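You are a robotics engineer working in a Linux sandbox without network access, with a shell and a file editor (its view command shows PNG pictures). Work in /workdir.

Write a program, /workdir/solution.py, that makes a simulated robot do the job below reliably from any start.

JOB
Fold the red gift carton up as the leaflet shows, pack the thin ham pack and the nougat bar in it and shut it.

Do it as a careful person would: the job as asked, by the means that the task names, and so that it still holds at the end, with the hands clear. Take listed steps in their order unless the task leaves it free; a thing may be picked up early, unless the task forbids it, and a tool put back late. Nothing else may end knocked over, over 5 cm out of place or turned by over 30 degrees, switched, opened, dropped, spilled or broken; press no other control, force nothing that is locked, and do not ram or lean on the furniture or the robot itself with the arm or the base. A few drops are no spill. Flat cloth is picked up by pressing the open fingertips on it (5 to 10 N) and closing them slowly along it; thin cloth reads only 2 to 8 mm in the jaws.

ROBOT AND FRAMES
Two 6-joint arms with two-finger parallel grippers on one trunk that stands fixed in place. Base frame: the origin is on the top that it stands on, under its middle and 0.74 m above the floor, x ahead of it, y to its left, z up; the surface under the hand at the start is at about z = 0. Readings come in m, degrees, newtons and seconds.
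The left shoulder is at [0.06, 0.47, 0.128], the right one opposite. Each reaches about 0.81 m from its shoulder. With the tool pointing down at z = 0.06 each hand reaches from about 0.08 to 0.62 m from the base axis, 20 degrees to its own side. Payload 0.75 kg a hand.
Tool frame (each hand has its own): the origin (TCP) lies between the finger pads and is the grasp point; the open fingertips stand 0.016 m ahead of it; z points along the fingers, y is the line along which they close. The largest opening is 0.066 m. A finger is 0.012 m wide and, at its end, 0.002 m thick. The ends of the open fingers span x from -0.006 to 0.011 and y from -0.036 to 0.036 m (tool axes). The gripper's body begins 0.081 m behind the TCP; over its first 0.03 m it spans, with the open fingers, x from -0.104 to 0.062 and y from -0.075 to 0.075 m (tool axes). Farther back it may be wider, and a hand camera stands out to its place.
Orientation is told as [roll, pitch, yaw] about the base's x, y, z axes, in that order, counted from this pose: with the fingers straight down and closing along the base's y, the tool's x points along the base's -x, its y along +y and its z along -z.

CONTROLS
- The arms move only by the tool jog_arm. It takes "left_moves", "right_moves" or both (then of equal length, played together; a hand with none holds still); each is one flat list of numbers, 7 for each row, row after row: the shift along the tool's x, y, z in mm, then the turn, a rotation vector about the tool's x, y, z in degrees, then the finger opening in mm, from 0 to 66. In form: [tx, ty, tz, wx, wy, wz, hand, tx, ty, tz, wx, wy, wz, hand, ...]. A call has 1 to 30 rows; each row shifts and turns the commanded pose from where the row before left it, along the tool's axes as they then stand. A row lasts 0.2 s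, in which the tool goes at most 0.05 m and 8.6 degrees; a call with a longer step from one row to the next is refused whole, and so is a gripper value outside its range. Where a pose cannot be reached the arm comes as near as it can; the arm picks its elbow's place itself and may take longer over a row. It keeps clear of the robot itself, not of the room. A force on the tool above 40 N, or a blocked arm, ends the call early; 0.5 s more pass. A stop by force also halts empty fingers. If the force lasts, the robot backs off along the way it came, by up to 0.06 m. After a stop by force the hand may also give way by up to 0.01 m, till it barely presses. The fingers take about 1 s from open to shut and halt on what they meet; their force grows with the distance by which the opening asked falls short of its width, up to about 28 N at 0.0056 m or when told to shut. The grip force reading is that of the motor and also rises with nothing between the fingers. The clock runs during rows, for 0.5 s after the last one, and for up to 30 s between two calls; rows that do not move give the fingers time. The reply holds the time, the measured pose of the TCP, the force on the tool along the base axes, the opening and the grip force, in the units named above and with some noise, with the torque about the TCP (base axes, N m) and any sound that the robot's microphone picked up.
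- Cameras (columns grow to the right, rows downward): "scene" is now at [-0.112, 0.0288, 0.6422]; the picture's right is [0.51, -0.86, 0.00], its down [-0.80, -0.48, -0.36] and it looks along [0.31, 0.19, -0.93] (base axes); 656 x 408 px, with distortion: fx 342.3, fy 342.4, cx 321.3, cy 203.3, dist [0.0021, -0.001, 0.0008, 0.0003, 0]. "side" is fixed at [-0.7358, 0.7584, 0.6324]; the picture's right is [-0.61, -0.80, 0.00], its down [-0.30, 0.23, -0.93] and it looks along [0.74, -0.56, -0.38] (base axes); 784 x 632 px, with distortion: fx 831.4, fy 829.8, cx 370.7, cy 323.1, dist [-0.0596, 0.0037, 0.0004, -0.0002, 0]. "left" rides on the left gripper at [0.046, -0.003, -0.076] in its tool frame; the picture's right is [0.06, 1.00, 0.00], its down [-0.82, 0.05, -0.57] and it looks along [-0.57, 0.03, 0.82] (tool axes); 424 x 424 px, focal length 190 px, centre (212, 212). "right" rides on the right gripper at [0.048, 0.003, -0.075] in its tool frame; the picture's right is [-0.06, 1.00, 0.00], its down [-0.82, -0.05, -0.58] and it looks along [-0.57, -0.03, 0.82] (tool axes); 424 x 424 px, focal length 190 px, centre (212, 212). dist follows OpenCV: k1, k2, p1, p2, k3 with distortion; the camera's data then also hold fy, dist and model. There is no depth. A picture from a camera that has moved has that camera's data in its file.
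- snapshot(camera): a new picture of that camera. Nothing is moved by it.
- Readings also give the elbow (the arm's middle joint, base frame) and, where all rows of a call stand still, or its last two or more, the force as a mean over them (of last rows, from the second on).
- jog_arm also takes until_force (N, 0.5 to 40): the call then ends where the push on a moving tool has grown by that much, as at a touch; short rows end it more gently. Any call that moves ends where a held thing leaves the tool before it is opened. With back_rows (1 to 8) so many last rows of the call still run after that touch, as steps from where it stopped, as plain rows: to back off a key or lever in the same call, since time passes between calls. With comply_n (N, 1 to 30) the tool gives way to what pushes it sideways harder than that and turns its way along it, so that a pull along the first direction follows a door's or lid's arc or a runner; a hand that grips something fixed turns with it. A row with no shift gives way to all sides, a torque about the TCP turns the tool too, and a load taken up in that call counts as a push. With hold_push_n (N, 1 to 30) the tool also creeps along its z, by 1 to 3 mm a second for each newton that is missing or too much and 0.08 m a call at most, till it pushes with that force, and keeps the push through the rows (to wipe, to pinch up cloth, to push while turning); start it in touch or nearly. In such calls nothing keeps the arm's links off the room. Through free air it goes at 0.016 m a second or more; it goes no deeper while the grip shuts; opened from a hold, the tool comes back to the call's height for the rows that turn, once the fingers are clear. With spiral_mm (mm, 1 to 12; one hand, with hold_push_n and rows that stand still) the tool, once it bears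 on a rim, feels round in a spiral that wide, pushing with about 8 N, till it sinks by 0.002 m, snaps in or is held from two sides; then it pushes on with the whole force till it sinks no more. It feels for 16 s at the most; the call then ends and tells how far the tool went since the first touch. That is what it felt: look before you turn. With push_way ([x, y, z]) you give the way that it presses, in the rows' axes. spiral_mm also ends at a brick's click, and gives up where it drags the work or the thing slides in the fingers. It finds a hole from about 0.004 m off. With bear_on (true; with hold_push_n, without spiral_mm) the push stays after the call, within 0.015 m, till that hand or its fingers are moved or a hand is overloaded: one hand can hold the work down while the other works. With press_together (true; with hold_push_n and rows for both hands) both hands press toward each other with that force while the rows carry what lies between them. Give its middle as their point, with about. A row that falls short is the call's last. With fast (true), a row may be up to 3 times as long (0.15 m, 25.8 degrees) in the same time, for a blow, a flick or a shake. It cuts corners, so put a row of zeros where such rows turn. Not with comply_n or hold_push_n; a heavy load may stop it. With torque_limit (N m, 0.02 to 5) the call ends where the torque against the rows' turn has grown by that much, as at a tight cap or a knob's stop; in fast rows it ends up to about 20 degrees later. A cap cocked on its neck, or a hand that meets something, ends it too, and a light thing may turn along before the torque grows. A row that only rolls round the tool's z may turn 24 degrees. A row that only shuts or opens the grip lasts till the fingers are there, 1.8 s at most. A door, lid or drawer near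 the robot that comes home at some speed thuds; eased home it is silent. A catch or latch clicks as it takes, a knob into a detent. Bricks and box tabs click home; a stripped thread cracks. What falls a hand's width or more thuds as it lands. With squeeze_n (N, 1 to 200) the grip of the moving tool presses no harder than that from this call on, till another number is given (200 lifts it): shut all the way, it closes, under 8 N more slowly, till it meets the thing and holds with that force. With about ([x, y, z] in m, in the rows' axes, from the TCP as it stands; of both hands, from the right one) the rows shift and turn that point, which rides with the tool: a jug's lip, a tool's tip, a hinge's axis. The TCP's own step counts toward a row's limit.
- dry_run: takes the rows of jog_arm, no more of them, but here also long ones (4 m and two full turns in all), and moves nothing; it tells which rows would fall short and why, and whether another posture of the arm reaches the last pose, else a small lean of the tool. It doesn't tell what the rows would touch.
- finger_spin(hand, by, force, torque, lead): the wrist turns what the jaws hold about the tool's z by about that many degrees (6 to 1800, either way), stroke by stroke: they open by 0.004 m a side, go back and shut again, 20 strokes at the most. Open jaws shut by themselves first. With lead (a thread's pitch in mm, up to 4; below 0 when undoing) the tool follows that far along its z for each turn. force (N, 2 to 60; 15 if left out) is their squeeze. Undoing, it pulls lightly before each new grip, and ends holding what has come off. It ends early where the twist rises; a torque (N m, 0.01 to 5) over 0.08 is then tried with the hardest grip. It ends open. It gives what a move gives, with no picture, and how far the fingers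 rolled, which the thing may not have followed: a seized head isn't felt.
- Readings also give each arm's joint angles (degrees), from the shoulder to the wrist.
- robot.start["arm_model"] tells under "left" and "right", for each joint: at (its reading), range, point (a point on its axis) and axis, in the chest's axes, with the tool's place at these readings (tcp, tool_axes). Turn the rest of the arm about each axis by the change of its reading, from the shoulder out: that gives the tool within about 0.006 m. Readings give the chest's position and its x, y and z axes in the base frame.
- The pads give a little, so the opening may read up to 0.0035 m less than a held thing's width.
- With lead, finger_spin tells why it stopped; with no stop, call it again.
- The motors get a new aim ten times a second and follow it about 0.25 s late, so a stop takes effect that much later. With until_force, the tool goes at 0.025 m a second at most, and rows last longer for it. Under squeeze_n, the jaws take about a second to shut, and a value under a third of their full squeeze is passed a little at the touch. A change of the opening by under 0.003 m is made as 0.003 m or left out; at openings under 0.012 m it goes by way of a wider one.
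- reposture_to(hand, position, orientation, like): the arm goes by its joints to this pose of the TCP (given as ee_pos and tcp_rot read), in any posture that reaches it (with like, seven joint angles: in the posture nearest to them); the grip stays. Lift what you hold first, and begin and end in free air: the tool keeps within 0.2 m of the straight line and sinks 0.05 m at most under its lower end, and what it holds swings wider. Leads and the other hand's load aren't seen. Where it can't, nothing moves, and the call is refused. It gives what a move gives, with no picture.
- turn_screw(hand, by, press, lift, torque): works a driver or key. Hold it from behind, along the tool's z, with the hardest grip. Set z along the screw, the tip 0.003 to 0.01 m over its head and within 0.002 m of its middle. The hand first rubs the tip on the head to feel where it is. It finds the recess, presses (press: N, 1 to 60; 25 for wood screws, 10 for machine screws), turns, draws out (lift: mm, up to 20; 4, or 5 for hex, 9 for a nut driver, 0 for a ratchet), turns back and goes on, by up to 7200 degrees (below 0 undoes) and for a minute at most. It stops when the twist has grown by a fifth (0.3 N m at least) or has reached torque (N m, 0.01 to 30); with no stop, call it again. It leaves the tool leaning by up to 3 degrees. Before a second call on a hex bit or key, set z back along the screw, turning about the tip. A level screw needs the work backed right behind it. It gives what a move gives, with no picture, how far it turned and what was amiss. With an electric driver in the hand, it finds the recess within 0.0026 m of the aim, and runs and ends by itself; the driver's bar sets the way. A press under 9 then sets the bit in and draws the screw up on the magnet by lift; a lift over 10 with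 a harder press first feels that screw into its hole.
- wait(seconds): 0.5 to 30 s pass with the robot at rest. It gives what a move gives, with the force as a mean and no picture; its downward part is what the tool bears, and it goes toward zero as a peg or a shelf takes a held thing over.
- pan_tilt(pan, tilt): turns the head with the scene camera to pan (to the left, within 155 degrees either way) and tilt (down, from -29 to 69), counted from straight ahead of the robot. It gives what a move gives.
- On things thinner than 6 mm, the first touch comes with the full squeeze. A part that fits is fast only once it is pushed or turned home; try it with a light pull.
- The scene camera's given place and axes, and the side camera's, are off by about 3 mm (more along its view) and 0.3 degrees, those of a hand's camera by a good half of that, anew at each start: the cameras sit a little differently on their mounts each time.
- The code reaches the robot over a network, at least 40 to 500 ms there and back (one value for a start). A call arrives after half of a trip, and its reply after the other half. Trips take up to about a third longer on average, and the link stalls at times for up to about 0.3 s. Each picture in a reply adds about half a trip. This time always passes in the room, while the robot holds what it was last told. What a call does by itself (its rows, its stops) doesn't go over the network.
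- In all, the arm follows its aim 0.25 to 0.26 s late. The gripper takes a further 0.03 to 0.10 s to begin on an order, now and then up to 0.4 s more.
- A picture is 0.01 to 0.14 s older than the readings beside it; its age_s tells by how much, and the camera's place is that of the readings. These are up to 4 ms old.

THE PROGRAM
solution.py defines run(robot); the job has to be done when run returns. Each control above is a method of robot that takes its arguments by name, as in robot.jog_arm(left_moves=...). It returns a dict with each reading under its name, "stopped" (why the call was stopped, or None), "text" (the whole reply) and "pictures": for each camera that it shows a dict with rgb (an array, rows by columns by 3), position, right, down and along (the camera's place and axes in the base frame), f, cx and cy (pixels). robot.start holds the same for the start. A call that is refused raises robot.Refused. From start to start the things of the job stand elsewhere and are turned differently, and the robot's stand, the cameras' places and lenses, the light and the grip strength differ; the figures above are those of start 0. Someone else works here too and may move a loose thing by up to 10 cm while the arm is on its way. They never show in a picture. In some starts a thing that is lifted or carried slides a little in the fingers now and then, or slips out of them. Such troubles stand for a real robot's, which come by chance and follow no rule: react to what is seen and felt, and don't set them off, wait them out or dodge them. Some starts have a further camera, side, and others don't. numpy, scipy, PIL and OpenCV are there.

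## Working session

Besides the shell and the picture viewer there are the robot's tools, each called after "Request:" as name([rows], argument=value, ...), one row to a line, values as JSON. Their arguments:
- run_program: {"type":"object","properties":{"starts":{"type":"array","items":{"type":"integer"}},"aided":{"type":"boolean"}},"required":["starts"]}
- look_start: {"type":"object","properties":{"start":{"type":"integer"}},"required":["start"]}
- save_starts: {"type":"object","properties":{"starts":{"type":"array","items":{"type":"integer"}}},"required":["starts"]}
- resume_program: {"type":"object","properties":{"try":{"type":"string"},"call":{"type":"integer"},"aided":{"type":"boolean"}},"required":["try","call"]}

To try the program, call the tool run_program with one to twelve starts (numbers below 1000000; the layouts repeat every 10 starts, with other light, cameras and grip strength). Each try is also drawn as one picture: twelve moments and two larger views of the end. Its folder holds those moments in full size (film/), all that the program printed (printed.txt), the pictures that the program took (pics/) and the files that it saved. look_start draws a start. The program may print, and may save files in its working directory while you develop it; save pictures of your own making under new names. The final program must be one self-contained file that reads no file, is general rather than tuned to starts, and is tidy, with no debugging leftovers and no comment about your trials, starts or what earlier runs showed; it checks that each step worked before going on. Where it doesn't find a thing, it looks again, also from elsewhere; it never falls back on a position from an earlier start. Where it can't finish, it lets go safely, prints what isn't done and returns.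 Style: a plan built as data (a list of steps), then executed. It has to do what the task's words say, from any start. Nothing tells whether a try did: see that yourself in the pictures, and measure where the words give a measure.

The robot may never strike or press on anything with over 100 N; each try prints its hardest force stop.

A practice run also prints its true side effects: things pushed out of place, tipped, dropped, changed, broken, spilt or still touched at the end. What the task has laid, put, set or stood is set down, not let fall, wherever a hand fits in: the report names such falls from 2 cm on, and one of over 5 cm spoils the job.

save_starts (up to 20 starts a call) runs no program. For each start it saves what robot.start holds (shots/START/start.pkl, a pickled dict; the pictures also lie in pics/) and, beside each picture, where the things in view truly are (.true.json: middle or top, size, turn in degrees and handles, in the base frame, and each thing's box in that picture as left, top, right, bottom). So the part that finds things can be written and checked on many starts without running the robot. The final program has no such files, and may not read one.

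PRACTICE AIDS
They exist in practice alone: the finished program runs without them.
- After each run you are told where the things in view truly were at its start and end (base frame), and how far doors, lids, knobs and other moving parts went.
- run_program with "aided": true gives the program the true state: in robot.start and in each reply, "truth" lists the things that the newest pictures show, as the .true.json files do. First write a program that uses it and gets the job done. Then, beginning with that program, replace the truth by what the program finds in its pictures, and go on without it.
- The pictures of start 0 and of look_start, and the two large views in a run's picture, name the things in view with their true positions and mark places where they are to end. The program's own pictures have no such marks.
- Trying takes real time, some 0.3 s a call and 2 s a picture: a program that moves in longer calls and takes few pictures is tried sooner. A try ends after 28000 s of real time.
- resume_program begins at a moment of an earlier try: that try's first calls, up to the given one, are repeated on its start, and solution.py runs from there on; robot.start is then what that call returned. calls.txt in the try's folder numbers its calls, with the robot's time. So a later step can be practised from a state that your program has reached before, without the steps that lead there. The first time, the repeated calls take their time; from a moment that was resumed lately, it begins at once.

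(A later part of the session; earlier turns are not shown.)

```bash
cd /workdir && wc -l src/*.py && cat src/f_plan.py
```

```text
  376 src/a_motion.py
  326 src/b_vision.py
  186 src/c_cell.py
  229 src/d_table.py
  461 src/e_fold.py
   71 src/f_plan.py
 1649 total


# ---------------------------------------------------------------- the plan

ATTEMPTS = 5
PLAN = [
    ("find the blank", find_blank, ()),
    ("calibrate roughly", calibrate, (VIEWS[::2], 2)),
    ("put the nougat bar aside", put_aside, (NOUGAT,)),
    ("put the ham pack aside", put_aside, (HAM,)),
    ("slide the blank between the arms", slide_blank, ()),
    ("calibrate finely", calibrate, (VIEWS, 5)),
    ("crease the back wall's hinge", crease_back_hinge, (RIGHT,)),
    ("raise the front wall", raise_front_wall, (RIGHT,)),
    ("raise the back wall", raise_back_wall, (RIGHT,)),
    ("fold the right back ear in", fold_ear, (RIGHT, "back")),
    ("fold the right front ear in", fold_ear, (RIGHT, "front")),
    ("lift the right end flap", lift_end_flap, (RIGHT,)),
    ("close the right end", close_end, (RIGHT, ON_FLOOR_END)),
    ("lean the lid back", bend_lid, (LEFT, (-34, 0), (-11, 0))),
    ("fold the left back ear in", fold_ear, (LEFT, "back")),
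    ("fold the left front ear in", fold_ear, (LEFT, "front")),
    ("lift the left end flap", lift_end_flap, (LEFT,)),
    ("close the left end", close_end, (LEFT, ON_END_WALL)),
    ("fold the left wing", fold_wing, (LEFT,)),
    ("fold the right wing", fold_wing, (RIGHT,)),
    ("fold the tuck flap", bend_lid, (RIGHT, *READY_TO_SHUT)),
    ("pack the ham", pack, (HAM, CARD)),
    ("pack the nougat", pack, (NOUGAT, CARD + HAM.size[2])),
    ("shut the lid", shut_lid, (RIGHT,)),
]


def withdraw(cell):
    """Let go with both hands, from wherever they are, and take them clear."""
    for hand in sorted(SIDE, key=lambda hand: cell.holds[hand] is not None):
        try:
            if cell.holds[hand]:
                cell.use_carton_frame()
                release(cell, hand)
            else:
                lower_load(cell, hand)
                tip, axes = cell.pose(hand)
                cell.arms[hand].gap = min(OPEN, cell.width(hand) + 10) * (cell.width(hand) > 1)
                cell.move(hand, To(push=SLACK, seconds=0.8), squeeze_n=FIRM)
                if tip[2] < 150:
                    cell.move(hand, To(tip - 60 * axes[:, 2] + (0, 0, 10), speed=80))
            cell.park(hand)
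        except (Failed, cell.robot.Refused) as trouble:
            print(f"The {hand} hand didn't get clear: {trouble}.")


def carry_out(cell, name, action, arguments):
    for attempt in range(ATTEMPTS):
        try:
            action(cell, attempt, *arguments)
            return True
        except (Failed, ValueError, cell.robot.Refused) as trouble:
            print(f"Attempt {attempt + 1} to {name} failed: {trouble}.")
            withdraw(cell)
    return False


def run(robot):
    cell = Cell(robot)
    for index, step in enumerate(PLAN):
        if not carry_out(cell, *step):
            print("Not done: " + "; ".join(name for name, _, _ in PLAN[index:]) + ".")
            return
    withdraw(cell)
    print("The carton is folded, packed and shut.")
```

```bash
cd /workdir && cat src/d_table.py
```

```text
# ---------------------------------------------------------------- handling the goods

GRIP_HEIGHT = 8.0
GENTLE, FIRM = 5, 200                   # the grip's squeeze
ALL_YAWS = range(0, 360, 10)
SPARE_PLACES = {LEFT: ((90, 255, 90), (280, 490, 90), (330, 560, 0), (40, 190, 90)),
                RIGHT: ((90, -255, 90), (30, -190, 90))}
GOODS_AREA = ((-60, -420, 0), (450, -420, 0), (500, 0, 0), (450, 420, 0), (450, 720, 0), (-60, 720, 0))
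# Ways to take a thing that lies near an arm's base: lean, shift along the thing, and twist.
GRASPS = ((0, 0, 0), (20, 0, 0), (25, 20, 0), (30, 25, 15), (30, 25, -15), (35, 35, 25), (35, 35, -25))


def hand_for(place):
    return LEFT if place[1] > 0 else RIGHT


def goods_picture(cell, picture):
    """The picture with bare table where the carton is, and beyond where goods can lie."""
    picture, corners = copy(picture), np.array(GOODS_AREA, float)
    border = np.concatenate([np.linspace(a, b, 20) for a, b in zip(corners, np.roll(corners, -1, 0))])
    area = cv2.fillPoly(np.zeros(picture.card.shape, np.uint8), [picture.project(border).astype(np.int32)], 1)
    hidden = cv2.dilate(silhouette(cell.shape, picture), np.ones((3, 3), np.uint8)) >= area
    picture.tones = np.where(hidden[..., None], np.median(picture.tones[picture.wood > 0], 0), picture.tones)
    return picture


def locate(cell, goods):
    """Look the table over for a thing."""
    for picture in cell.survey():
        score, place = goods.find(goods_picture(cell, picture), (200, 100, goods.size[2]), 520, ALL_YAWS, 4)
        if score > 0.58:
            cell.places[goods] = place
            return place
    raise Failed(f"the {goods.name} isn't seen")


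def camera_side(hand, place):
    """The camera's side for jaws across a thing, with the gripper's long side away from the head's mast."""
    home = azimuth(SHOULDER[hand][:2] - place[:2])
    camera = home + wrap(2 * (place[2] - home)) / 2
    return camera + 180 * (np.linalg.norm(on_table((*place[:2], camera), (-100, 0, 0))) < 85)


def grasp_for(cell, hand, place, attempt):
    """The spot on the table, the tool's axes and their lean with which the hand has room to take a thing."""
    camera = camera_side(hand, place)
    margin = on_table((0, 0, azimuth(SHOULDER[hand] - place)), (6, 0, 0))
    cell.move(hand, To((*place[:2], 100), aim(camera), free=True))
    for lean, shift, twist in GRASPS[attempt // 2:]:
        spot, axes = on_table((*place[:2], camera), (-shift, 0, 0))[:2], aim(camera + twist) @ turn(y=lean)
        if cell.has_room(hand, margin + (*spot, 0), axes):
            return spot, axes, lean
    raise Failed(f"the {hand} hand has no room at {place[:2].round()}")


def look_down_at(cell, hand, goods):
    """Where the hand's camera shows a thing, near where it was last seen."""
    picture = goods_picture(cell, cell.picture(hand))
    _, place = goods.find(picture, (*cell.places[goods][:2], goods.size[2]), 60, ALL_YAWS, 4)
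    score, place = goods.find(picture, (*place[:2], goods.size[2]), 8, place[2] + np.arange(-8, 9, 2), 1)
    if score < 0.55:
        raise Failed(f"the {goods.name} isn't where it was")
    cell.places[goods] = place
    return place


def pick(cell, goods, attempt):
    """Take a thing up from where it was last seen. Gives the hand that has it, and that hand's lean."""
    place = cell.places[goods]
    hand = hand_for(place)
    cell.use_frame()
    cell.move(hand, To((*place[:2], 100), aim(camera_side(hand, place)), OPEN, free=True), To(seconds=0.4))
    place = look_down_at(cell, hand, goods)
    spot, axes, lean = grasp_for(cell, hand, place, attempt)
    cell.move(hand, To((*spot, 70), axes, free=True), To((*spot, 28)), To(seconds=0.4))
    if cell.held_back(hand) > 9:
        raise Failed(f"something stops the hand over the {goods.name}")
    if max(apart(look_down_at(cell, hand, goods), place)) > 8:
        raise Failed(f"the {goods.name} has been moved")
    cell.move(hand, To((*spot, GRIP_HEIGHT), speed=60))
    cell.move(hand, To(gap=0, seconds=2), squeeze_n=GENTLE)
    check_grip(cell, hand, goods)
    cell.move(hand, To((*spot, 40), speed=80), carrying=True)
    return hand, lean


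def check_grip(cell, hand, goods):
    if abs(cell.width(hand) - goods.size[1]) > 6:
        raise Failed(f"the {goods.name} isn't in the hand")


def let_go_of(cell, hand):
    cell.arms[hand].gap = min(OPEN, cell.width(hand) + 5.5)
    cell.move(hand, To(seconds=0.8), squeeze_n=FIRM)


def lower_load(cell, hand):
    """Set a thing that is still in the hand down on whatever is under it."""
    if cell.arms[hand].gap == 0 and cell.width(hand) > NOUGAT.size[1] - 6:
        with suppress(Failed):
            cell.move(hand, To((*cell.pose(hand)[0][:2], GRIP_HEIGHT), speed=25), carrying=True, until_force=8)


def room_round(cell, place):
    """How far a thing at `place` is from the blank's way to the work place and from the hands at work."""
    start = place_of(cell.shape)
    outline = on_table(start, np.pad(np.concatenate(list(RIMS.values()))[:, 0], ((0, 0), (0, 1))))[:, :2]
    swept = outline + np.linspace(0, 1, 8)[:, None, None] * (TURNING_PLACE - on_table(start, PIVOT))[:2]
    to_hands = max(150 - place[0], abs(place[1]) - 400) + 30
    return min(np.linalg.norm(swept - place[:2], axis=-1).min() - 40,
               np.linalg.norm(TURNING_PLACE[:2] - place[:2]) - 260, to_hands)


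def spare_place(cell, goods):
    """The best of the spare places on the side where a thing lies."""
    picture = goods_picture(cell, cell.picture(SCENE))

    def merit(spot):
        bare = picture.from_above(picture.wood, (*spot[:2], 0), spot[2], (65, 35), 5).mean()
        return min(room_round(cell, spot), 50) + 200 * min(bare, 0.9)

    return np.array(max(SPARE_PLACES[hand_for(cell.places[goods])], key=merit), float)


def set_down(cell, hand, lean, goods, spot):
    cell.move(hand, To((*spot[:2], 40), aim(camera_side(hand, spot)) @ turn(y=lean), free=True), carrying=True)
    cell.move(hand, To((*spot[:2], GRIP_HEIGHT - 1), speed=50), carrying=True)
    check_grip(cell, hand, goods)
    let_go_of(cell, hand)
    cell.move(hand, To((*spot[:2], 30), speed=80))
    cell.park(hand)


def put_aside(cell, attempt, goods):
    """Move a thing out of the way of the work, if it lies in it."""
    cell.look()
    place = locate(cell, goods)
    if room_round(cell, place) > 45:
        return
    spot = spare_place(cell, goods)
    if apart(spot, place)[0] > 25:
        set_down(cell, *pick(cell, goods, attempt), goods, spot)
        if apart(locate(cell, goods), spot)[0] > 50:
            raise Failed(f"the {goods.name} isn't where it was put")


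# ---------------------------------------------------------------- sliding the blank to the work place

TURNING_PLACE = np.array([310.0, 0.0, 0.0])
PIVOT = np.array([0.0, 25.0, 0.0])
DRAG_FORCE, TABLE_FRICTION = 7, 0.45
SLIP = 1.2              # the fingertips go farther than the card


def touch_down(cell, hand, point, force, toward):
    """Set the shut fingertips on something flat, with the hand leaning toward an azimuth."""
    axes = aim(azimuth(SHOULDER[hand] - point), 15, toward)
    cell.move(hand, To(point * (1, 1, 2) + (0, 0, 42), axes, 0, free=True), To(point + (0, 0, 10)),
              To(point + (0, 0, 1), speed=40), To(push=(0, 0, -force), seconds=0.4))


def drag(cell, hand, start, end, force=DRAG_FORCE):
    """With the fingertips on a thing, take it along, feeling its height anew at each stage."""
    for point in np.linspace(start, end, int(np.linalg.norm(end - start) / 60) + 2)[1:]:
        tip, _ = cell.pose(hand)
        push = on_table((0, 0, azimuth(point - tip)), (TABLE_FRICTION * force, 0, -force))
        cell.move(hand, To(tip, push=push), To((*point[:2], tip[2]), speed=45))


def lift_off(cell, hand):
    cell.move(hand, To(push=SLACK), To(cell.pose(hand)[0] + (0, 0, 30), speed=80))
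    cell.park(hand)


def draw_blank(cell, pivot, goal):
    hand, way = hand_for(pivot + goal), goal - pivot
    touch_down(cell, hand, pivot + (0, 0, CARD), DRAG_FORCE, azimuth(SHOULDER[hand] - pivot))
    drag(cell, hand, pivot, goal + way * min(SLIP - 1, 20 / np.linalg.norm(way)))
    lift_off(cell, hand)
    cell.shape = flat_blank(place_of(cell.shape) + way)


def turn_blank(cell, goal, angle):
    """Push an end flap sideways by its edge. The blank then turns about a point on its other half."""
    place, sense = place_of(cell.shape), np.sign(angle)

    def turned(side, point, angle):
        centre = on_table(place, (-side * 100, 35, 0))
        return centre + turn(z=angle) @ (on_table(place, point) - centre)

    def path_for(side):
        steps = (-3 * sense, *np.linspace(0, angle, int(abs(angle) / 8) + 2))
        return np.array([turned(side, (side * 165, -side * sense * 44, 0), step) for step in steps])

    def drawback(option):
        """A fingertip that is pushed straight away from its shoulder digs into the table."""
        hand, side = option
        path = path_for(side)
        reach = np.linalg.norm((path - SHOULDER[hand])[:, :2], axis=1)
        outward = np.diff(reach) / np.linalg.norm(np.diff(path, axis=0), axis=1)
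        return (np.linalg.norm(turned(side, PIVOT, angle) - goal) + 400 * max(0, outward.max() - 0.5)
                + 3 * max(0, reach.max() - 580) + 3 * max(0, 160 - path[:, 0].min()))

    hand, side = min(((hand, side) for hand in SIDE for side in (-1, 1)), key=drawback)
    path = path_for(side)
    touch_down(cell, hand, path[0], 3, azimuth(path[-1] - path[0]))
    height = (0, 0, cell.pose(hand)[0][2])
    cell.move(hand, *(To(point + height, push=on_table((0, 0, azimuth(point - before)), (2, 0, -2)), speed=45)
                      for before, point in zip(path, path[1:])))
    lift_off(cell, hand)
    cell.shape = flat_blank((*turned(side, (0, 0, 0), angle)[:2], place[2] + angle))


def slide_blank(cell, attempt):
    """Draw and turn the blank with the fingertips to where both hands can work on it."""
    for _ in range(16):
        place = place_of(cell.look())
        pivot, angle = on_table(place, PIVOT), wrap(WORK_PLACE[2] - place[2])
        goal = TURNING_PLACE if abs(angle) > 25 else on_table(WORK_PLACE, PIVOT)
        cell.use_frame()
        if np.linalg.norm(goal - pivot) > (55 if abs(angle) > 2.5 else 12):
            draw_blank(cell, pivot, goal)
        elif abs(angle) > 2.5:
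            turn_blank(cell, goal, angle / np.ceil(abs(angle) / 30))
        else:
            return
    raise Failed("the blank doesn't come to the work place")
```

```bash
cd /workdir && cat src/e_fold.py
```

```text
# ---------------------------------------------------------------- holding the carton down
#
# From here on points are in the carton's frame, with +x on each hand's own side.

FRONT, BACK, OUT, IN = (0, -1, 0), (0, 1, 0), (1, 0, 0), (-1, 0, 0)


@dataclass(frozen=True, eq=False)
class Hold:
    """Fingertips bearing on the carton: the tool's axes, and the way from free air to the spot."""
    axes: object
    path: tuple
    inward: float = 0.0
    force: float = 24.0
    gap: float = 0.0
    on_floor: bool = True


ON_BACK_WALL = Hold(aim(0, 42, 10), ((20, 50, 80), (-5, 70, 45), (-5, 70, 13), (-5, 70, 3)), on_floor=False)
ON_FLOOR = Hold(aim(0, 35, 65), ((30, 10, 90), (15, 10, 55), (15, 10, 13), (15, 10, 3)))
ON_MIDDLE = Hold(aim(90, 23, -72), ((120, -50, 100), (10, -12, 75), (10, 11, 13), (10, 12, 3)), force=21)
BEFORE_LID = replace(ON_MIDDLE, path=((120, -50, 100), (25, -12, 75), (25, 19, 13), (25, 20, 3)))
ON_FLAT_END = Hold(aim(0, 35, 0), ((150, -10, 100), (136, 5, 70), (136, 5, 13), (136, 5, 3)))
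ON_FLOOR_END = Hold(aim(0, 47, 0), ((110, -30, 100), (74, 0, 80), (74, 0, 13), (74, 0, 3)))
ON_END_WALL = Hold(aim(0, 62, 0), ((130, -40, 100), (75, -5, 70), (75, -5, 59)), 7)
# With the end wall's outer edge between the jaws, no finger can stray into the way of a wing.
ON_END_EDGE = Hold(aim(-90, 62, 0), ((135, -30, 95), (102, -15, 59), (82, -15, 56), (81.5, -15, 51)), 2, gap=12)
REST = To((200, -45, 115), aim(0, 50, 0), OPEN, free=True)


def release(cell, hand):
    spot, cell.holds[hand] = cell.holds[hand], None
    if spot:
        tip, _ = cell.pose(hand)
        cell.move(hand, To(push=SLACK), To(tip + (0, 0, 12), speed=60), *(To(point) for point in spot.path[-3::-1]))


def rest(cell, hand):
    release(cell, hand)
    cell.settle(hand, REST)


def hold(cell, hand, spot, attempt=0, look=True):
    """Hold the carton down with one hand, and see where that has left it."""
    if cell.holds[OTHER[hand]]:
        rest(cell, OTHER[hand])
    if cell.holds[hand] is not spot:
        release(cell, hand)
        cell.settle(hand, To(spot.path[0], spot.axes, 2 * spot.gap, free=True))
        if look:
            cell.look()
        shift = cell.frame[hand].T @ (on_table(WORK_PLACE) - cell.origin)
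        astray = look and spot is ON_MIDDLE and np.linalg.norm(shift) > 35
        if astray:
            cell.park(OTHER[hand])
        cell.holds[hand], point, force = spot, np.array(spot.path[-1], float), spot.force - 3 * (attempt % 2)
        cell.move(hand, *(To(point) for point in spot.path[1:-1]), To(point, gap=spot.gap, speed=40))
        if astray:
            cell.move(hand, To(push=(0, 0, -DRAG_FORCE)))
            drag(cell, hand, point, point + shift)
        cell.move(hand, To(point + astray * shift, push=(-spot.inward, 0, -force)), To(seconds=0.4),
                  To(push=(-spot.inward, 0, 4 - force)))
    if look:
        cell.look()
        if np.linalg.norm(cell.pose(hand)[0] - spot.path[-1]) > 14:
            raise Failed("the holding hand is off its spot")


def check_fold(cell, hinge, low, high, angles, cameras=(SCENE,)):
    """See that a hinge stands between two angles; `angles` are those it may have come to."""
    shape = cell.look({hinge: angles}, cameras)
    if not low <= shape[hinge] <= high:
        cell.folds.update({key: shape[key] for key in cell.folds}, back=shape["back"] + shape["floor"])
        raise Failed(f"the {hinge} stands at {shape[hinge]:.0f} degrees")


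# ---------------------------------------------------------------- the long walls
#
# Card springs back by about two fifths of its fold, so each fold is taken well past its
# angle and held there for some seconds.

def crease_back_hinge(cell, attempt, hand):
    """With the back wall held down, lift all that lies before it by the blank's front edge.

    No finger gets under flat card, so the finger pushes on the edge and lifts it by friction.
    The crease then keeps that edge off the table.
    """
    def lifted(angle, inward, upward, **pace):
        push = (0, inward * cos(angle) + upward * sin(angle), upward * cos(angle) - inward * sin(angle))
        return To((30, 43.5 - 140 * cos(angle), 1.5 + 140 * sin(angle)), jaw=FRONT, push=push, **pace)

    extra = 2 * attempt
    if not cell.folds:
        slide_blank(cell, attempt)
        cell.use_carton_frame()
    cell.move(hand, To((60, -120, 130), aim(0, 10, -90), 40, free=True))
    hold(cell, OTHER[hand], ON_BACK_WALL, attempt)
    cell.move(hand, To((30, -106, 40), jaw=FRONT), To((30, -106, 10), jaw=FRONT),
              To((30, -106, 0), jaw=FRONT, speed=40), To(push=(0, 0, -5), seconds=0.4),
              To((30, -96.5, 0), jaw=FRONT, push=(0, 17 + extra, -5), seconds=1))
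    cell.move(hand, To(seconds=0.6), lifted(2, 14 + extra, 0.5, seconds=0.6),
              *(lifted(angle, force + extra, up, speed=25)
                for angle, force, up in ((8, 13, 1.5), (16, 13, 2), (24, 12, 2), (31, 12, 2))))
    cell.pause(4)
    cell.move(hand, lifted(18, 3, 0, speed=60), To((30, -112, 40), jaw=FRONT, push=SLACK))
    cell.folds["back"] = 11
    check_fold(cell, "floor", 7, 25, range(0, 26, 3))


def raise_front_wall(cell, attempt, hand):
    """Put a finger under the lifted front wall, press the floor down, and fold the wall over."""
    def behind(angle, **way):
        return To((45, -43.5 - 42 * cos(angle), 1.5 + 42 * sin(angle)), jaw=FRONT, **way)

    if attempt:
        cell.move(hand, To((60, -130, 130), aim(0, 32, -90), 56, free=True))
        hold(cell, OTHER[hand], ON_BACK_WALL, attempt, look=False)
    cell.move(hand, To((45, -112, 30), aim(0, 32, -90), 56, jaw=FRONT), To((45, -112, 9), jaw=FRONT),
              To((45, -84, 8), jaw=FRONT, speed=50))
    hold(cell, OTHER[hand], ON_FLOOR, attempt, look=False)
    cell.folds["front"] = max(17, cell.folds.get("front", 0))
    cell.look()
    cell.move(hand, *(behind(angle - 3, gap=gap, push=(0, 5 * sin(angle), 5 * cos(angle)), speed=35)
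                      for angle, gap in ((30, 50), (45, 40), (60, 32), (75, 28), (90, 28), (105, 28), (120, 28),
                                         (134, 28), (148, 28))))
    cell.pause(9)
    cell.move(hand, *(behind(angle, push=SLACK, speed=70) for angle in (120, 100, 75)), To((45, -60, 90), jaw=FRONT),
              To((110, -20, 120)))
    rest(cell, hand)
    cell.folds["front"] = 85
    check_fold(cell, "front", 50, 100, range(5, 86, 10))


def raise_back_wall(cell, attempt, hand):
    """Take the lid's side edge between the jaws and swing it over, with the back wall."""
    def caged(angle, x=55, gap=34, speed=80):
        return To((x, 43.5 + 152 * cos(angle - 1), 1.5 + 152 * sin(angle - 1)),
                  aim(min(angle - 90, (angle - 90) / 4), 60, 0), gap, jaw=(0, sin(angle), -cos(angle)), speed=speed)

    holder = OTHER[hand]
    hold(cell, holder, ON_MIDDLE, attempt)
    start = cell.shape["back"] + 0.6 * cell.shape["lid"]
    cell.move(hand, replace(caged(max(start + 6, 24), 150), free=True), caged(start - 1, 110, 40),
              caged(start - 1, 55, 40, 60))
    if start < 40:
        cell.move(hand, *(caged(angle) for angle in range(25, 86, 10)))
        cell.pause(3)
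        cell.move(hand, *(caged(angle, speed=100) for angle in (70, 55, 42)))
        start = 42
    hold(cell, holder, ON_FLAT_END, attempt, look=False)
    cell.move(hand, *(caged(angle) for angle in np.linspace(start + 12, 154, 11)))
    cell.pause(9)
    cell.move(hand, *(caged(angle, speed=100) for angle in (135, 120, 105, 92, 82)), caged(82, 140))
    rest(cell, hand)
    cell.folds.update(back=84, lid=8)
    check_fold(cell, "back", 75, 95, range(4, 100, 8))


# ---------------------------------------------------------------- the ends

def fold_ear(cell, attempt, hand, wall):
    """Sweep an ear in and pinch it against its wall, from where it springs back to square."""
    way = 1 if wall == "front" else -1

    def at(x, depth, z, lean=54, jaw=(0, way, 0), **pace):
        return To((x, way * (depth - 43.5 - z * cos(84)), z), aim(0, lean, 0), jaw=jaw, **pace)

    hold(cell, OTHER[hand], ON_MIDDLE, attempt)
    cell.move(hand, at(150, -22, 50, gap=48, free=True), at(112, -20, 15), at(112, -6, 15, speed=60),
              at(111, 8, 15, speed=40), at(104, 21, 15, speed=40), at(92, 29, 16, speed=50))
    cell.move(hand, at(78, 29, 19, 57, gap=40, speed=50), at(66, 24, 24, 60, gap=28, seconds=0.6),
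              at(62, 17, 24, 60, gap=19, seconds=0.6), at(61, 6.5, 24, 60, None, gap=14, seconds=0.6))
    cell.pause(2.7)
    cell.move(hand, at(64, 25, 24, 60, gap=28, seconds=0.8), at(85, 25, 24, 60, gap=34, speed=60),
              at(125, 22, 24, 60, gap=44), at(175, 22, 50, 55))
    rest(cell, hand)
    cell.folds[f"{hand} {wall} ear"] = 89
    check_fold(cell, f"{hand} {wall} ear", 55, 125, range(-1, 90, 15))


def lift_end_flap(cell, attempt, hand):
    """Lift an end flap by friction on its edge, so that it keeps a gap for a finger.

    The wall top lies between two hinges, and the one that gives first takes all further
    bending. That has to be the outer wall's, so the push on the edge eases early.
    """
    def lifted(wall, flap, inward, upward, speed=30):
        push = turn(y=-flap) @ (-inward - extra * (inward > 0), 0, upward)
        edge = 85.6 + 56.4 * cos(wall) + 55 * cos(flap), -18, 1.5 + 56.4 * sin(wall) + 55 * sin(flap)
        return To(edge, jaw=OUT, push=push, speed=speed)

    extra = 1.3 * attempt
    hold(cell, OTHER[hand], ON_MIDDLE, attempt)
    cell.move(hand, To((225, -18, 80), tilt(-90, 10, 0), 40, jaw=OUT, free=True), To((207, -18, 10), jaw=OUT),
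              To((207, -18, 0), jaw=OUT, speed=40), To(push=(0, 0, -5), seconds=0.4),
              To((197, -18, 0), jaw=OUT, push=(-12 - extra, 0, -5), seconds=1))
    cell.move(hand, To(seconds=0.6), lifted(0, 3, 10, 0.5), lifted(0, 12, 8.5, 1), lifted(3, 27, 6, 1.5),
              lifted(4, 43, 5, 1.5), lifted(4, 58, 4, 1.5))
    cell.pause(2.5)
    cell.move(hand, lifted(4, 32, 0, 0, 40), To((212, -18, 27), jaw=OUT), To((260, -18, 60), jaw=OUT))
    cell.folds[f"{hand} wall top"] = 18
    check_fold(cell, f"{hand} wall top", 10, 50, range(0, 41, 6))


def close_end(cell, attempt, hand, spot):
    """Raise an outer wall, roll the inner wall over the ears, and press it till its tab clicks."""
    def outer(radius, angle, lean=None, gap=None, speed=60, **way):
        return To((85.6 + radius * cos(angle), 0, 1.5 + radius * sin(angle)), lean and tilt(-90, *lean), gap,
                  jaw=OUT, speed=speed, **way)

    def inner(radius, angle, jaw, lean=None, gap=None, **way):
        return To((79 - radius * sin(angle), 0, 54.6 + radius * cos(angle)), lean and tilt(-90, *lean), gap,
                  jaw=jaw, **way)

    def flatten_wall_top():
        """One finger stands the wall up, so that the other's side can press on its top."""
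        def below(radius, angle, **way):
            return To((85.6 + radius * cos(angle), 23, 1.5 + radius * sin(angle)), jaw=OUT, speed=40, **way)

        def on_top(lean, inward, force, seconds=1):
            return To((72, -23, 58), aim(-45, lean, 0), None, (-inward, 0, -force), IN, seconds=seconds)

        cell.move(hand, To((190, 23, 70), aim(-45, 70, 0), OPEN, jaw=OUT, free=True), To((160, 23, 24), jaw=OUT),
                  below(48, 26), below(44, 45), below(38, 68), below(33, 85, push=(-3, 0, 0)))
        cell.move(hand, on_top(70, 4, 2), on_top(70, 3, 10), on_top(65, 2, 12), on_top(65, 2, 24), To(seconds=5))
        cell.move(hand, on_top(70, 3, 4), below(36, 85, push=SLACK), outer(40, 86, (50, 8), 56, speed=40),
                  outer(40, 86, (30, 16), 50, speed=40))

    hold(cell, OTHER[hand], spot, attempt)
    clicks, panels = cell.clicks, [f"{hand} {panel}" for panel in ("outer wall", "wall top", "inner wall")]
    if cell.folds.get(panels[2]):       # rolled before, and sprung half open
        flatten_wall_top()
    else:
        cell.move(hand, To((235, 0, 60), tilt(-90, 34, 0), 50, jaw=OUT, free=True), To((215, 0, 25), jaw=OUT),
                  To((212, 0, 7), jaw=OUT), To((186, 0, 6), jaw=OUT, speed=40))
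        cell.move(hand, outer(94, 12, speed=40), outer(88, 28), outer(88, 45, (34, 10), 40),
                  outer(88, 62, (32, 12), 34), outer(88, 80, (30, 12), 30), inner(34, 20, OUT, speed=60))
        cell.move(hand, inner(34, 50, OUT, speed=40), inner(34, 85, OUT, (25, 14), 26, speed=30),
                  inner(34, 85, OUT, gap=0, seconds=0.8))
        cell.move(hand, inner(35, 70, None, (3, 16), speed=60), inner(35, 70, IN, gap=62, seconds=1.8),
                  inner(35, 76, IN, (24, 16), speed=60))
    cell.folds.update(zip(panels, (50, 55, 36)))
    cell.move(hand, inner(35, 90, IN, (24, 16), 49, seconds=0.8))
    if cell.held_back(hand) > 10:
        raise Failed("the end wall isn't between the jaws")
    cell.move(hand, inner(37, 112, IN, (16, 18), 46, speed=30), inner(41, 135, IN, (8, 18), 40, speed=30),
              inner(44, 155, IN, (5, 20), 29, push=(-2, 0, -3), speed=30))
    cell.make_up(hand)
    cell.move(hand, To((82.3, 0, 16), tilt(-90, 3, 20), 0, SLACK, seconds=1.6))
    cell.move(hand, To(seconds=0.4), squeeze_n=12)
    cell.move(hand, To((82.3, 0, 7), push=(0, 0, -19), seconds=1.6), To(seconds=0.6))
    cell.move(hand, To(push=SLACK), To(gap=28, seconds=0.8), squeeze_n=FIRM)
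    cell.move(hand, To((82.3, -20, 80), speed=60), To((130, -50, 100)))
    rest(cell, hand)
    cell.folds.update(dict.fromkeys(panels, 90))
    check_fold(cell, panels[0], 78, 100, range(0, 91, 10))
    if cell.clicks == clicks:
        cell.move(hand, To((130, -40, 100), aim(0, 62, 0), 0, free=True), To((74, -5, 70)), To((74, -5, 59), speed=40),
                  To(push=(0, 0, -20), seconds=1))
        cell.move(hand, To(push=SLACK), To((76, -5, 75), speed=60), To((130, -40, 100)))
        rest(cell, hand)
    if cell.clicks == clicks and attempt < 2:
        raise Failed(f"the {hand} end hasn't clicked home")
    cell.folds.update(front=88, back=88)
    cell.locked.update(panels, ("front", "back", f"{hand} front ear", f"{hand} back ear"))


# ---------------------------------------------------------------- the lid

READY_TO_SHUT = (-80, 98), (-38, 50)    # the lid's and the flap's angles: as bent, and as they then rest


def on_lid(lid, along, above=0.0):
    """(y, z) of a point on the lid, or `above` its outside, for the lid's angle from upright."""
    return np.array([44 - along * sin(lid) + above * cos(lid), 54.5 + along * cos(lid) + above * sin(lid)])


def on_tuck(lid, tuck, along, above=0.0):
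    return on_lid(lid, 83.8) + on_lid(lid + tuck, along, above) - on_lid(0, 0)


def lid_lean(cell):
    return cell.shape["back"] + cell.shape["lid"] - 90


def bend_lid(cell, attempt, hand, bent, rests, spot=ON_MIDDLE, out=35):
    """Take the tuck flap by its side and hold the lid and the flap at the angles `bent`,
    from where they spring back to `rests`."""
    def at(lid, tuck, along=14, **way):
        return To((25 + sin(out) * (along - 14), *on_tuck(lid, tuck, along)), rolled(lid + tuck, out), **way)

    def sweep(start, end):
        count = int(np.abs(np.subtract(end, start)).max() / 10) + 2
        return [at(*angles, speed=80) for angles in np.linspace(start, end, count)[1:]]

    hold(cell, OTHER[hand], spot, attempt)
    start, sprung = (lid_lean(cell), cell.shape["tuck"]), np.add(rests, 0.15 * np.subtract(bent, rests))
    cell.move(hand, To((150, 10, 160)), at(*start, 70, gap=40, free=True), at(*start, speed=80), To(gap=0, seconds=1.2))
    if cell.shape["back"] < 85:     # draw the back wall up first, till its ear catches in the end wall
        cell.move(hand, *sweep(start, (22, start[1])))
        start = 22, start[1]
    cell.move(hand, *sweep(start, bent))
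    cell.make_up(hand)
    cell.pause(4.2)
    cell.move(hand, To(push=SLACK), *sweep(bent, sprung), To(gap=40, seconds=1), at(*sprung, 70), To((150, 20, 190)))
    rest(cell, hand)
    cell.folds.update(lid=rests[0], tuck=rests[1])
    check_fold(cell, "lid", rests[0] - 20, rests[0] + 12, range(-58, 18, 10))
    check_fold(cell, "tuck", rests[1] - 20, rests[1] + 25, range(0, 81, 10))


def fold_wing(cell, attempt, hand):
    """Sweep a wing in and pinch it against the lid, from where it springs back to square.

    The sweep draws the lid upright, where the holding hand's body stops it.
    """
    def at(x, depth, push=SLACK, jaw=FRONT, lid=None, **pace):
        point = on_lid(lean if lid is None else lid, 43, -depth)
        return To((x, *point), rolled(lean, 68), jaw=jaw, push=turn(x=lean) @ push, **pace)

    hold(cell, OTHER[hand], BEFORE_LID, attempt)
    lean = lid_lean(cell)
    cell.move(hand, at(170, -10, gap=48, free=True), at(150, -25), at(109, -23))
    cell.move(hand, at(109, -8, speed=60), at(108, 12, (0, -4, 0), lid=2, speed=40),
              at(100, 26, (-2, -3, 0), lid=3, speed=40), at(84, 33, (-3, -1, 0), lid=2, speed=50))
    cell.move(hand, at(68, 31, (-3, 1, 0), lid=lean / 2, speed=50), at(56, 24, (-2, 2, 0), speed=50),
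              at(52, 15, speed=50), at(51, 4.5, jaw=None, gap=13, seconds=0.8))
    cell.pause(4.7)
    cell.move(hand, at(56, 22, gap=44, seconds=0.8), at(135, 22))
    rest(cell, hand)
    cell.folds[f"{hand} wing"] = 95
    check_fold(cell, f"{hand} wing", 75, 130, range(5, 96, 15))


# ---------------------------------------------------------------- packing and shutting

PLAY = 11       # how far from the middle the goods may lie and leave room for the wings
OPEN_HAND = 65  # how far from the carton's walls the open hand can go down
LIGHT_TOUCH = 3


def pick_upright(cell, goods, attempt):
    """Take a thing with the fingers straight down, after moving it to where there is room for that."""
    for moves in range(4):
        place = locate(cell, goods)
        hand, top, front = hand_for(place), np.array([*place[:2], goods.size[2]]), -cell.frame[RIGHT][:, 1]
        x, y, _ = cell.to_frame(hand, top, np.eye(3))[0]
        if np.linalg.norm(np.maximum(np.abs([x, y]) - (87, 45), 0)) < OPEN_HAND:
            cell.use_frame()
            touch_down(cell, hand, top, LIGHT_TOUCH, azimuth(front))
            drag(cell, hand, top, top + front * min(y + 140, 80), LIGHT_TOUCH)
            lift_off(cell, hand)
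            continue
        spot = spare_place(cell, goods)
        hand, lean = pick(cell, goods, 0 if moves else attempt)
        if not lean:
            return hand
        set_down(cell, hand, lean, goods, spot)
    raise Failed(f"the {goods.name} can't be taken from above")


def offset_of(cell, hand, goods, top, across):
    """Where along the carton the hand's camera shows a thing whose top is at that height; None if it doesn't."""
    yaws = [cell.shape["yaw"] + half + angle for half in (0, 180) for angle in range(-15, 16, 3)]
    score, place = goods.find(cell.picture(hand), cell.origin + (0, 0, top), (60, across), yaws, 1.5, SHADED_CARD)
    return cell.to_frame(hand, on_table(place), np.eye(3))[0][0] if score > 0.55 else None


def pack(cell, attempt, goods, level):
    """Lay a thing in the middle of the carton, on what lies at the height `level`.

    Only upright fingers have room to open between the walls.
    """
    over_the_wall = To((0, -95, 85), rolled(4, 0)), To((0, -3, 85))

    def leave():
        cell.move(hand, To((20, -50, 95)), To((150, -90, 110)))
        cell.park(hand)

    def lay_down():
        check_grip(cell, hand, goods)
        tip, _ = cell.pose(hand)
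        slid = offset_of(cell, hand, goods, tip[2] + goods.size[2] - GRIP_HEIGHT, 10) or 0
        cell.move(hand, To((-slid, 1, 60)), To((-slid, 2.5, level + GRIP_HEIGHT + 3), speed=40), carrying=True)
        let_go_of(cell, hand)
        cell.move(hand, To((-slid, 0, 70), speed=80), To((0, -3, 95), speed=80))

    for hand in SIDE:
        release(cell, hand)
        cell.park(hand)
    cell.look()
    hand, offset = hand_for(cell.places[goods]), None
    if attempt:
        cell.move(hand, To((130, -100, 85), aim(0), 45, free=True), *over_the_wall)
        offset = offset_of(cell, hand, goods, level + goods.size[2], 24)
        if offset is None:
            leave()
    if offset is None:
        hand = pick_upright(cell, goods, attempt)
        cell.look()
        cell.move(hand, To((160, -130, 45), aim(0), free=True), To((0, -120, 45)), *over_the_wall, carrying=True)
        lay_down()
    elif abs(offset) > PLAY:
        raised = (52 - level) / 2 * (abs(offset) > 20)      # one end lies on a wall
        cell.move(hand, To((offset / 2, 1, 70), gap=54), To((offset / 2, 1, level + raised + GRIP_HEIGHT), speed=40))
        cell.move(hand, To(gap=0, seconds=2), squeeze_n=GENTLE)
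        cell.move(hand, To((0, -3, 85), speed=50), carrying=True)
        lay_down()
    offset = offset_of(cell, hand, goods, level + goods.size[2], 24)
    leave()
    if offset is None or abs(offset) > PLAY:
        raise Failed(f"the {goods.name} isn't seen in the middle of the carton")


def shut_lid(cell, attempt, hand):
    """Push the lid over, bend the tuck flap in between the jaws, guide it behind the front wall, and press."""
    def closing(lid, force, radial=0.0):
        return 0, radial * sin(lid) - force * cos(lid), -force * sin(lid) - radial * cos(lid)

    def behind(lid, roll, out, gap, force=2.5, along=61, **pace):
        point = on_lid(lid, along, 2 + 6 * sin(out) * abs(sin(lid - roll))) if lid > 0 else on_lid(lid, 83.8) + (4, -23)
        return To((10, *point), rolled(roll, out), gap, closing(lid, force), BACK, **pace)

    def caged(lid, tuck, depth, radial, seconds=0.8):
        """One fingertip on the lid and one on the flap, each at `depth` from the fold between them."""
        rear, fore = on_lid(lid, 84.8 - depth, 1.5), on_tuck(lid, tuck, depth + 1, 1.5)
        roll = azimuth(rear - fore)
        middle = (rear + fore) / 2 + 1.5 * np.array([-sin(roll), cos(roll)])
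        return To((10, *middle), rolled(roll, 15), np.linalg.norm(rear - fore), closing(lid, 2.3, radial),
                  seconds=seconds)

    holder = OTHER[hand]
    rest(cell, holder)
    if attempt:
        rest(cell, hand)
        shape = cell.look({"lid": range(-49, 92, 10), "tuck": range(9, 110, 20)}, ALL_CAMERAS)
        cell.folds.update(lid=shape["lid"], tuck=shape["tuck"])
        if 0 < shape["lid"] < 58:       # the flap is outside, and the folds have lost their spring
            bend_lid(cell, 0, hand, *READY_TO_SHUT, ON_END_EDGE, 12)
    hold(cell, holder, ON_END_EDGE, attempt)
    cell.move(hand, To((150, 40, 200), rolled(-25, 40), 0, free=True), To((60, 120, 170)), To((10, 112, 102), speed=80))
    cell.move(hand, *(behind(lid, min(-27, -0.85 * lid), 31.6 - 0.3 * lid, 0, speed=60) for lid in range(-38, 53, 10)))
    if cell.held_back(hand) > 11:
        raise Failed("something stops the lid")
    cell.move(hand, behind(52, -46, 15, 63, along=54, seconds=1.6))
    cell.move(hand, caged(48, 58, 32, 0, 1.4), caged(46, 76, 31, 3), caged(45, 92, 30, 4), caged(45, 108, 29, 4),
              caged(45, 122, 28, 3))
    cell.move(hand, caged(56, 122, 28, 3), caged(67, 118, 28, 3))
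    cell.move(hand, behind(71, 10, 15, 34, 3, seconds=1), behind(73, -12, 15, 48, 3, seconds=1))
    rest(cell, holder)
    cell.move(hand, behind(80, -12, 15, 48, 4, speed=40), behind(90, -12, 15, 48, 5, speed=40),
              To(push=(0, 0, -8), seconds=0.6))
    cell.pause(6)
    cell.move(hand, To(push=SLACK), To(cell.pose(hand)[0] + (0, 0, 25), speed=80), To((150, -30, 130)))
    rest(cell, hand)
    cell.pause(4)
    cell.folds.update(lid=91, tuck=89)
    check_fold(cell, "lid", 82, 100, range(1, 92, 10), ALL_CAMERAS)
    check_fold(cell, "tuck", 75, 105, range(9, 90, 20), ALL_CAMERAS)
```

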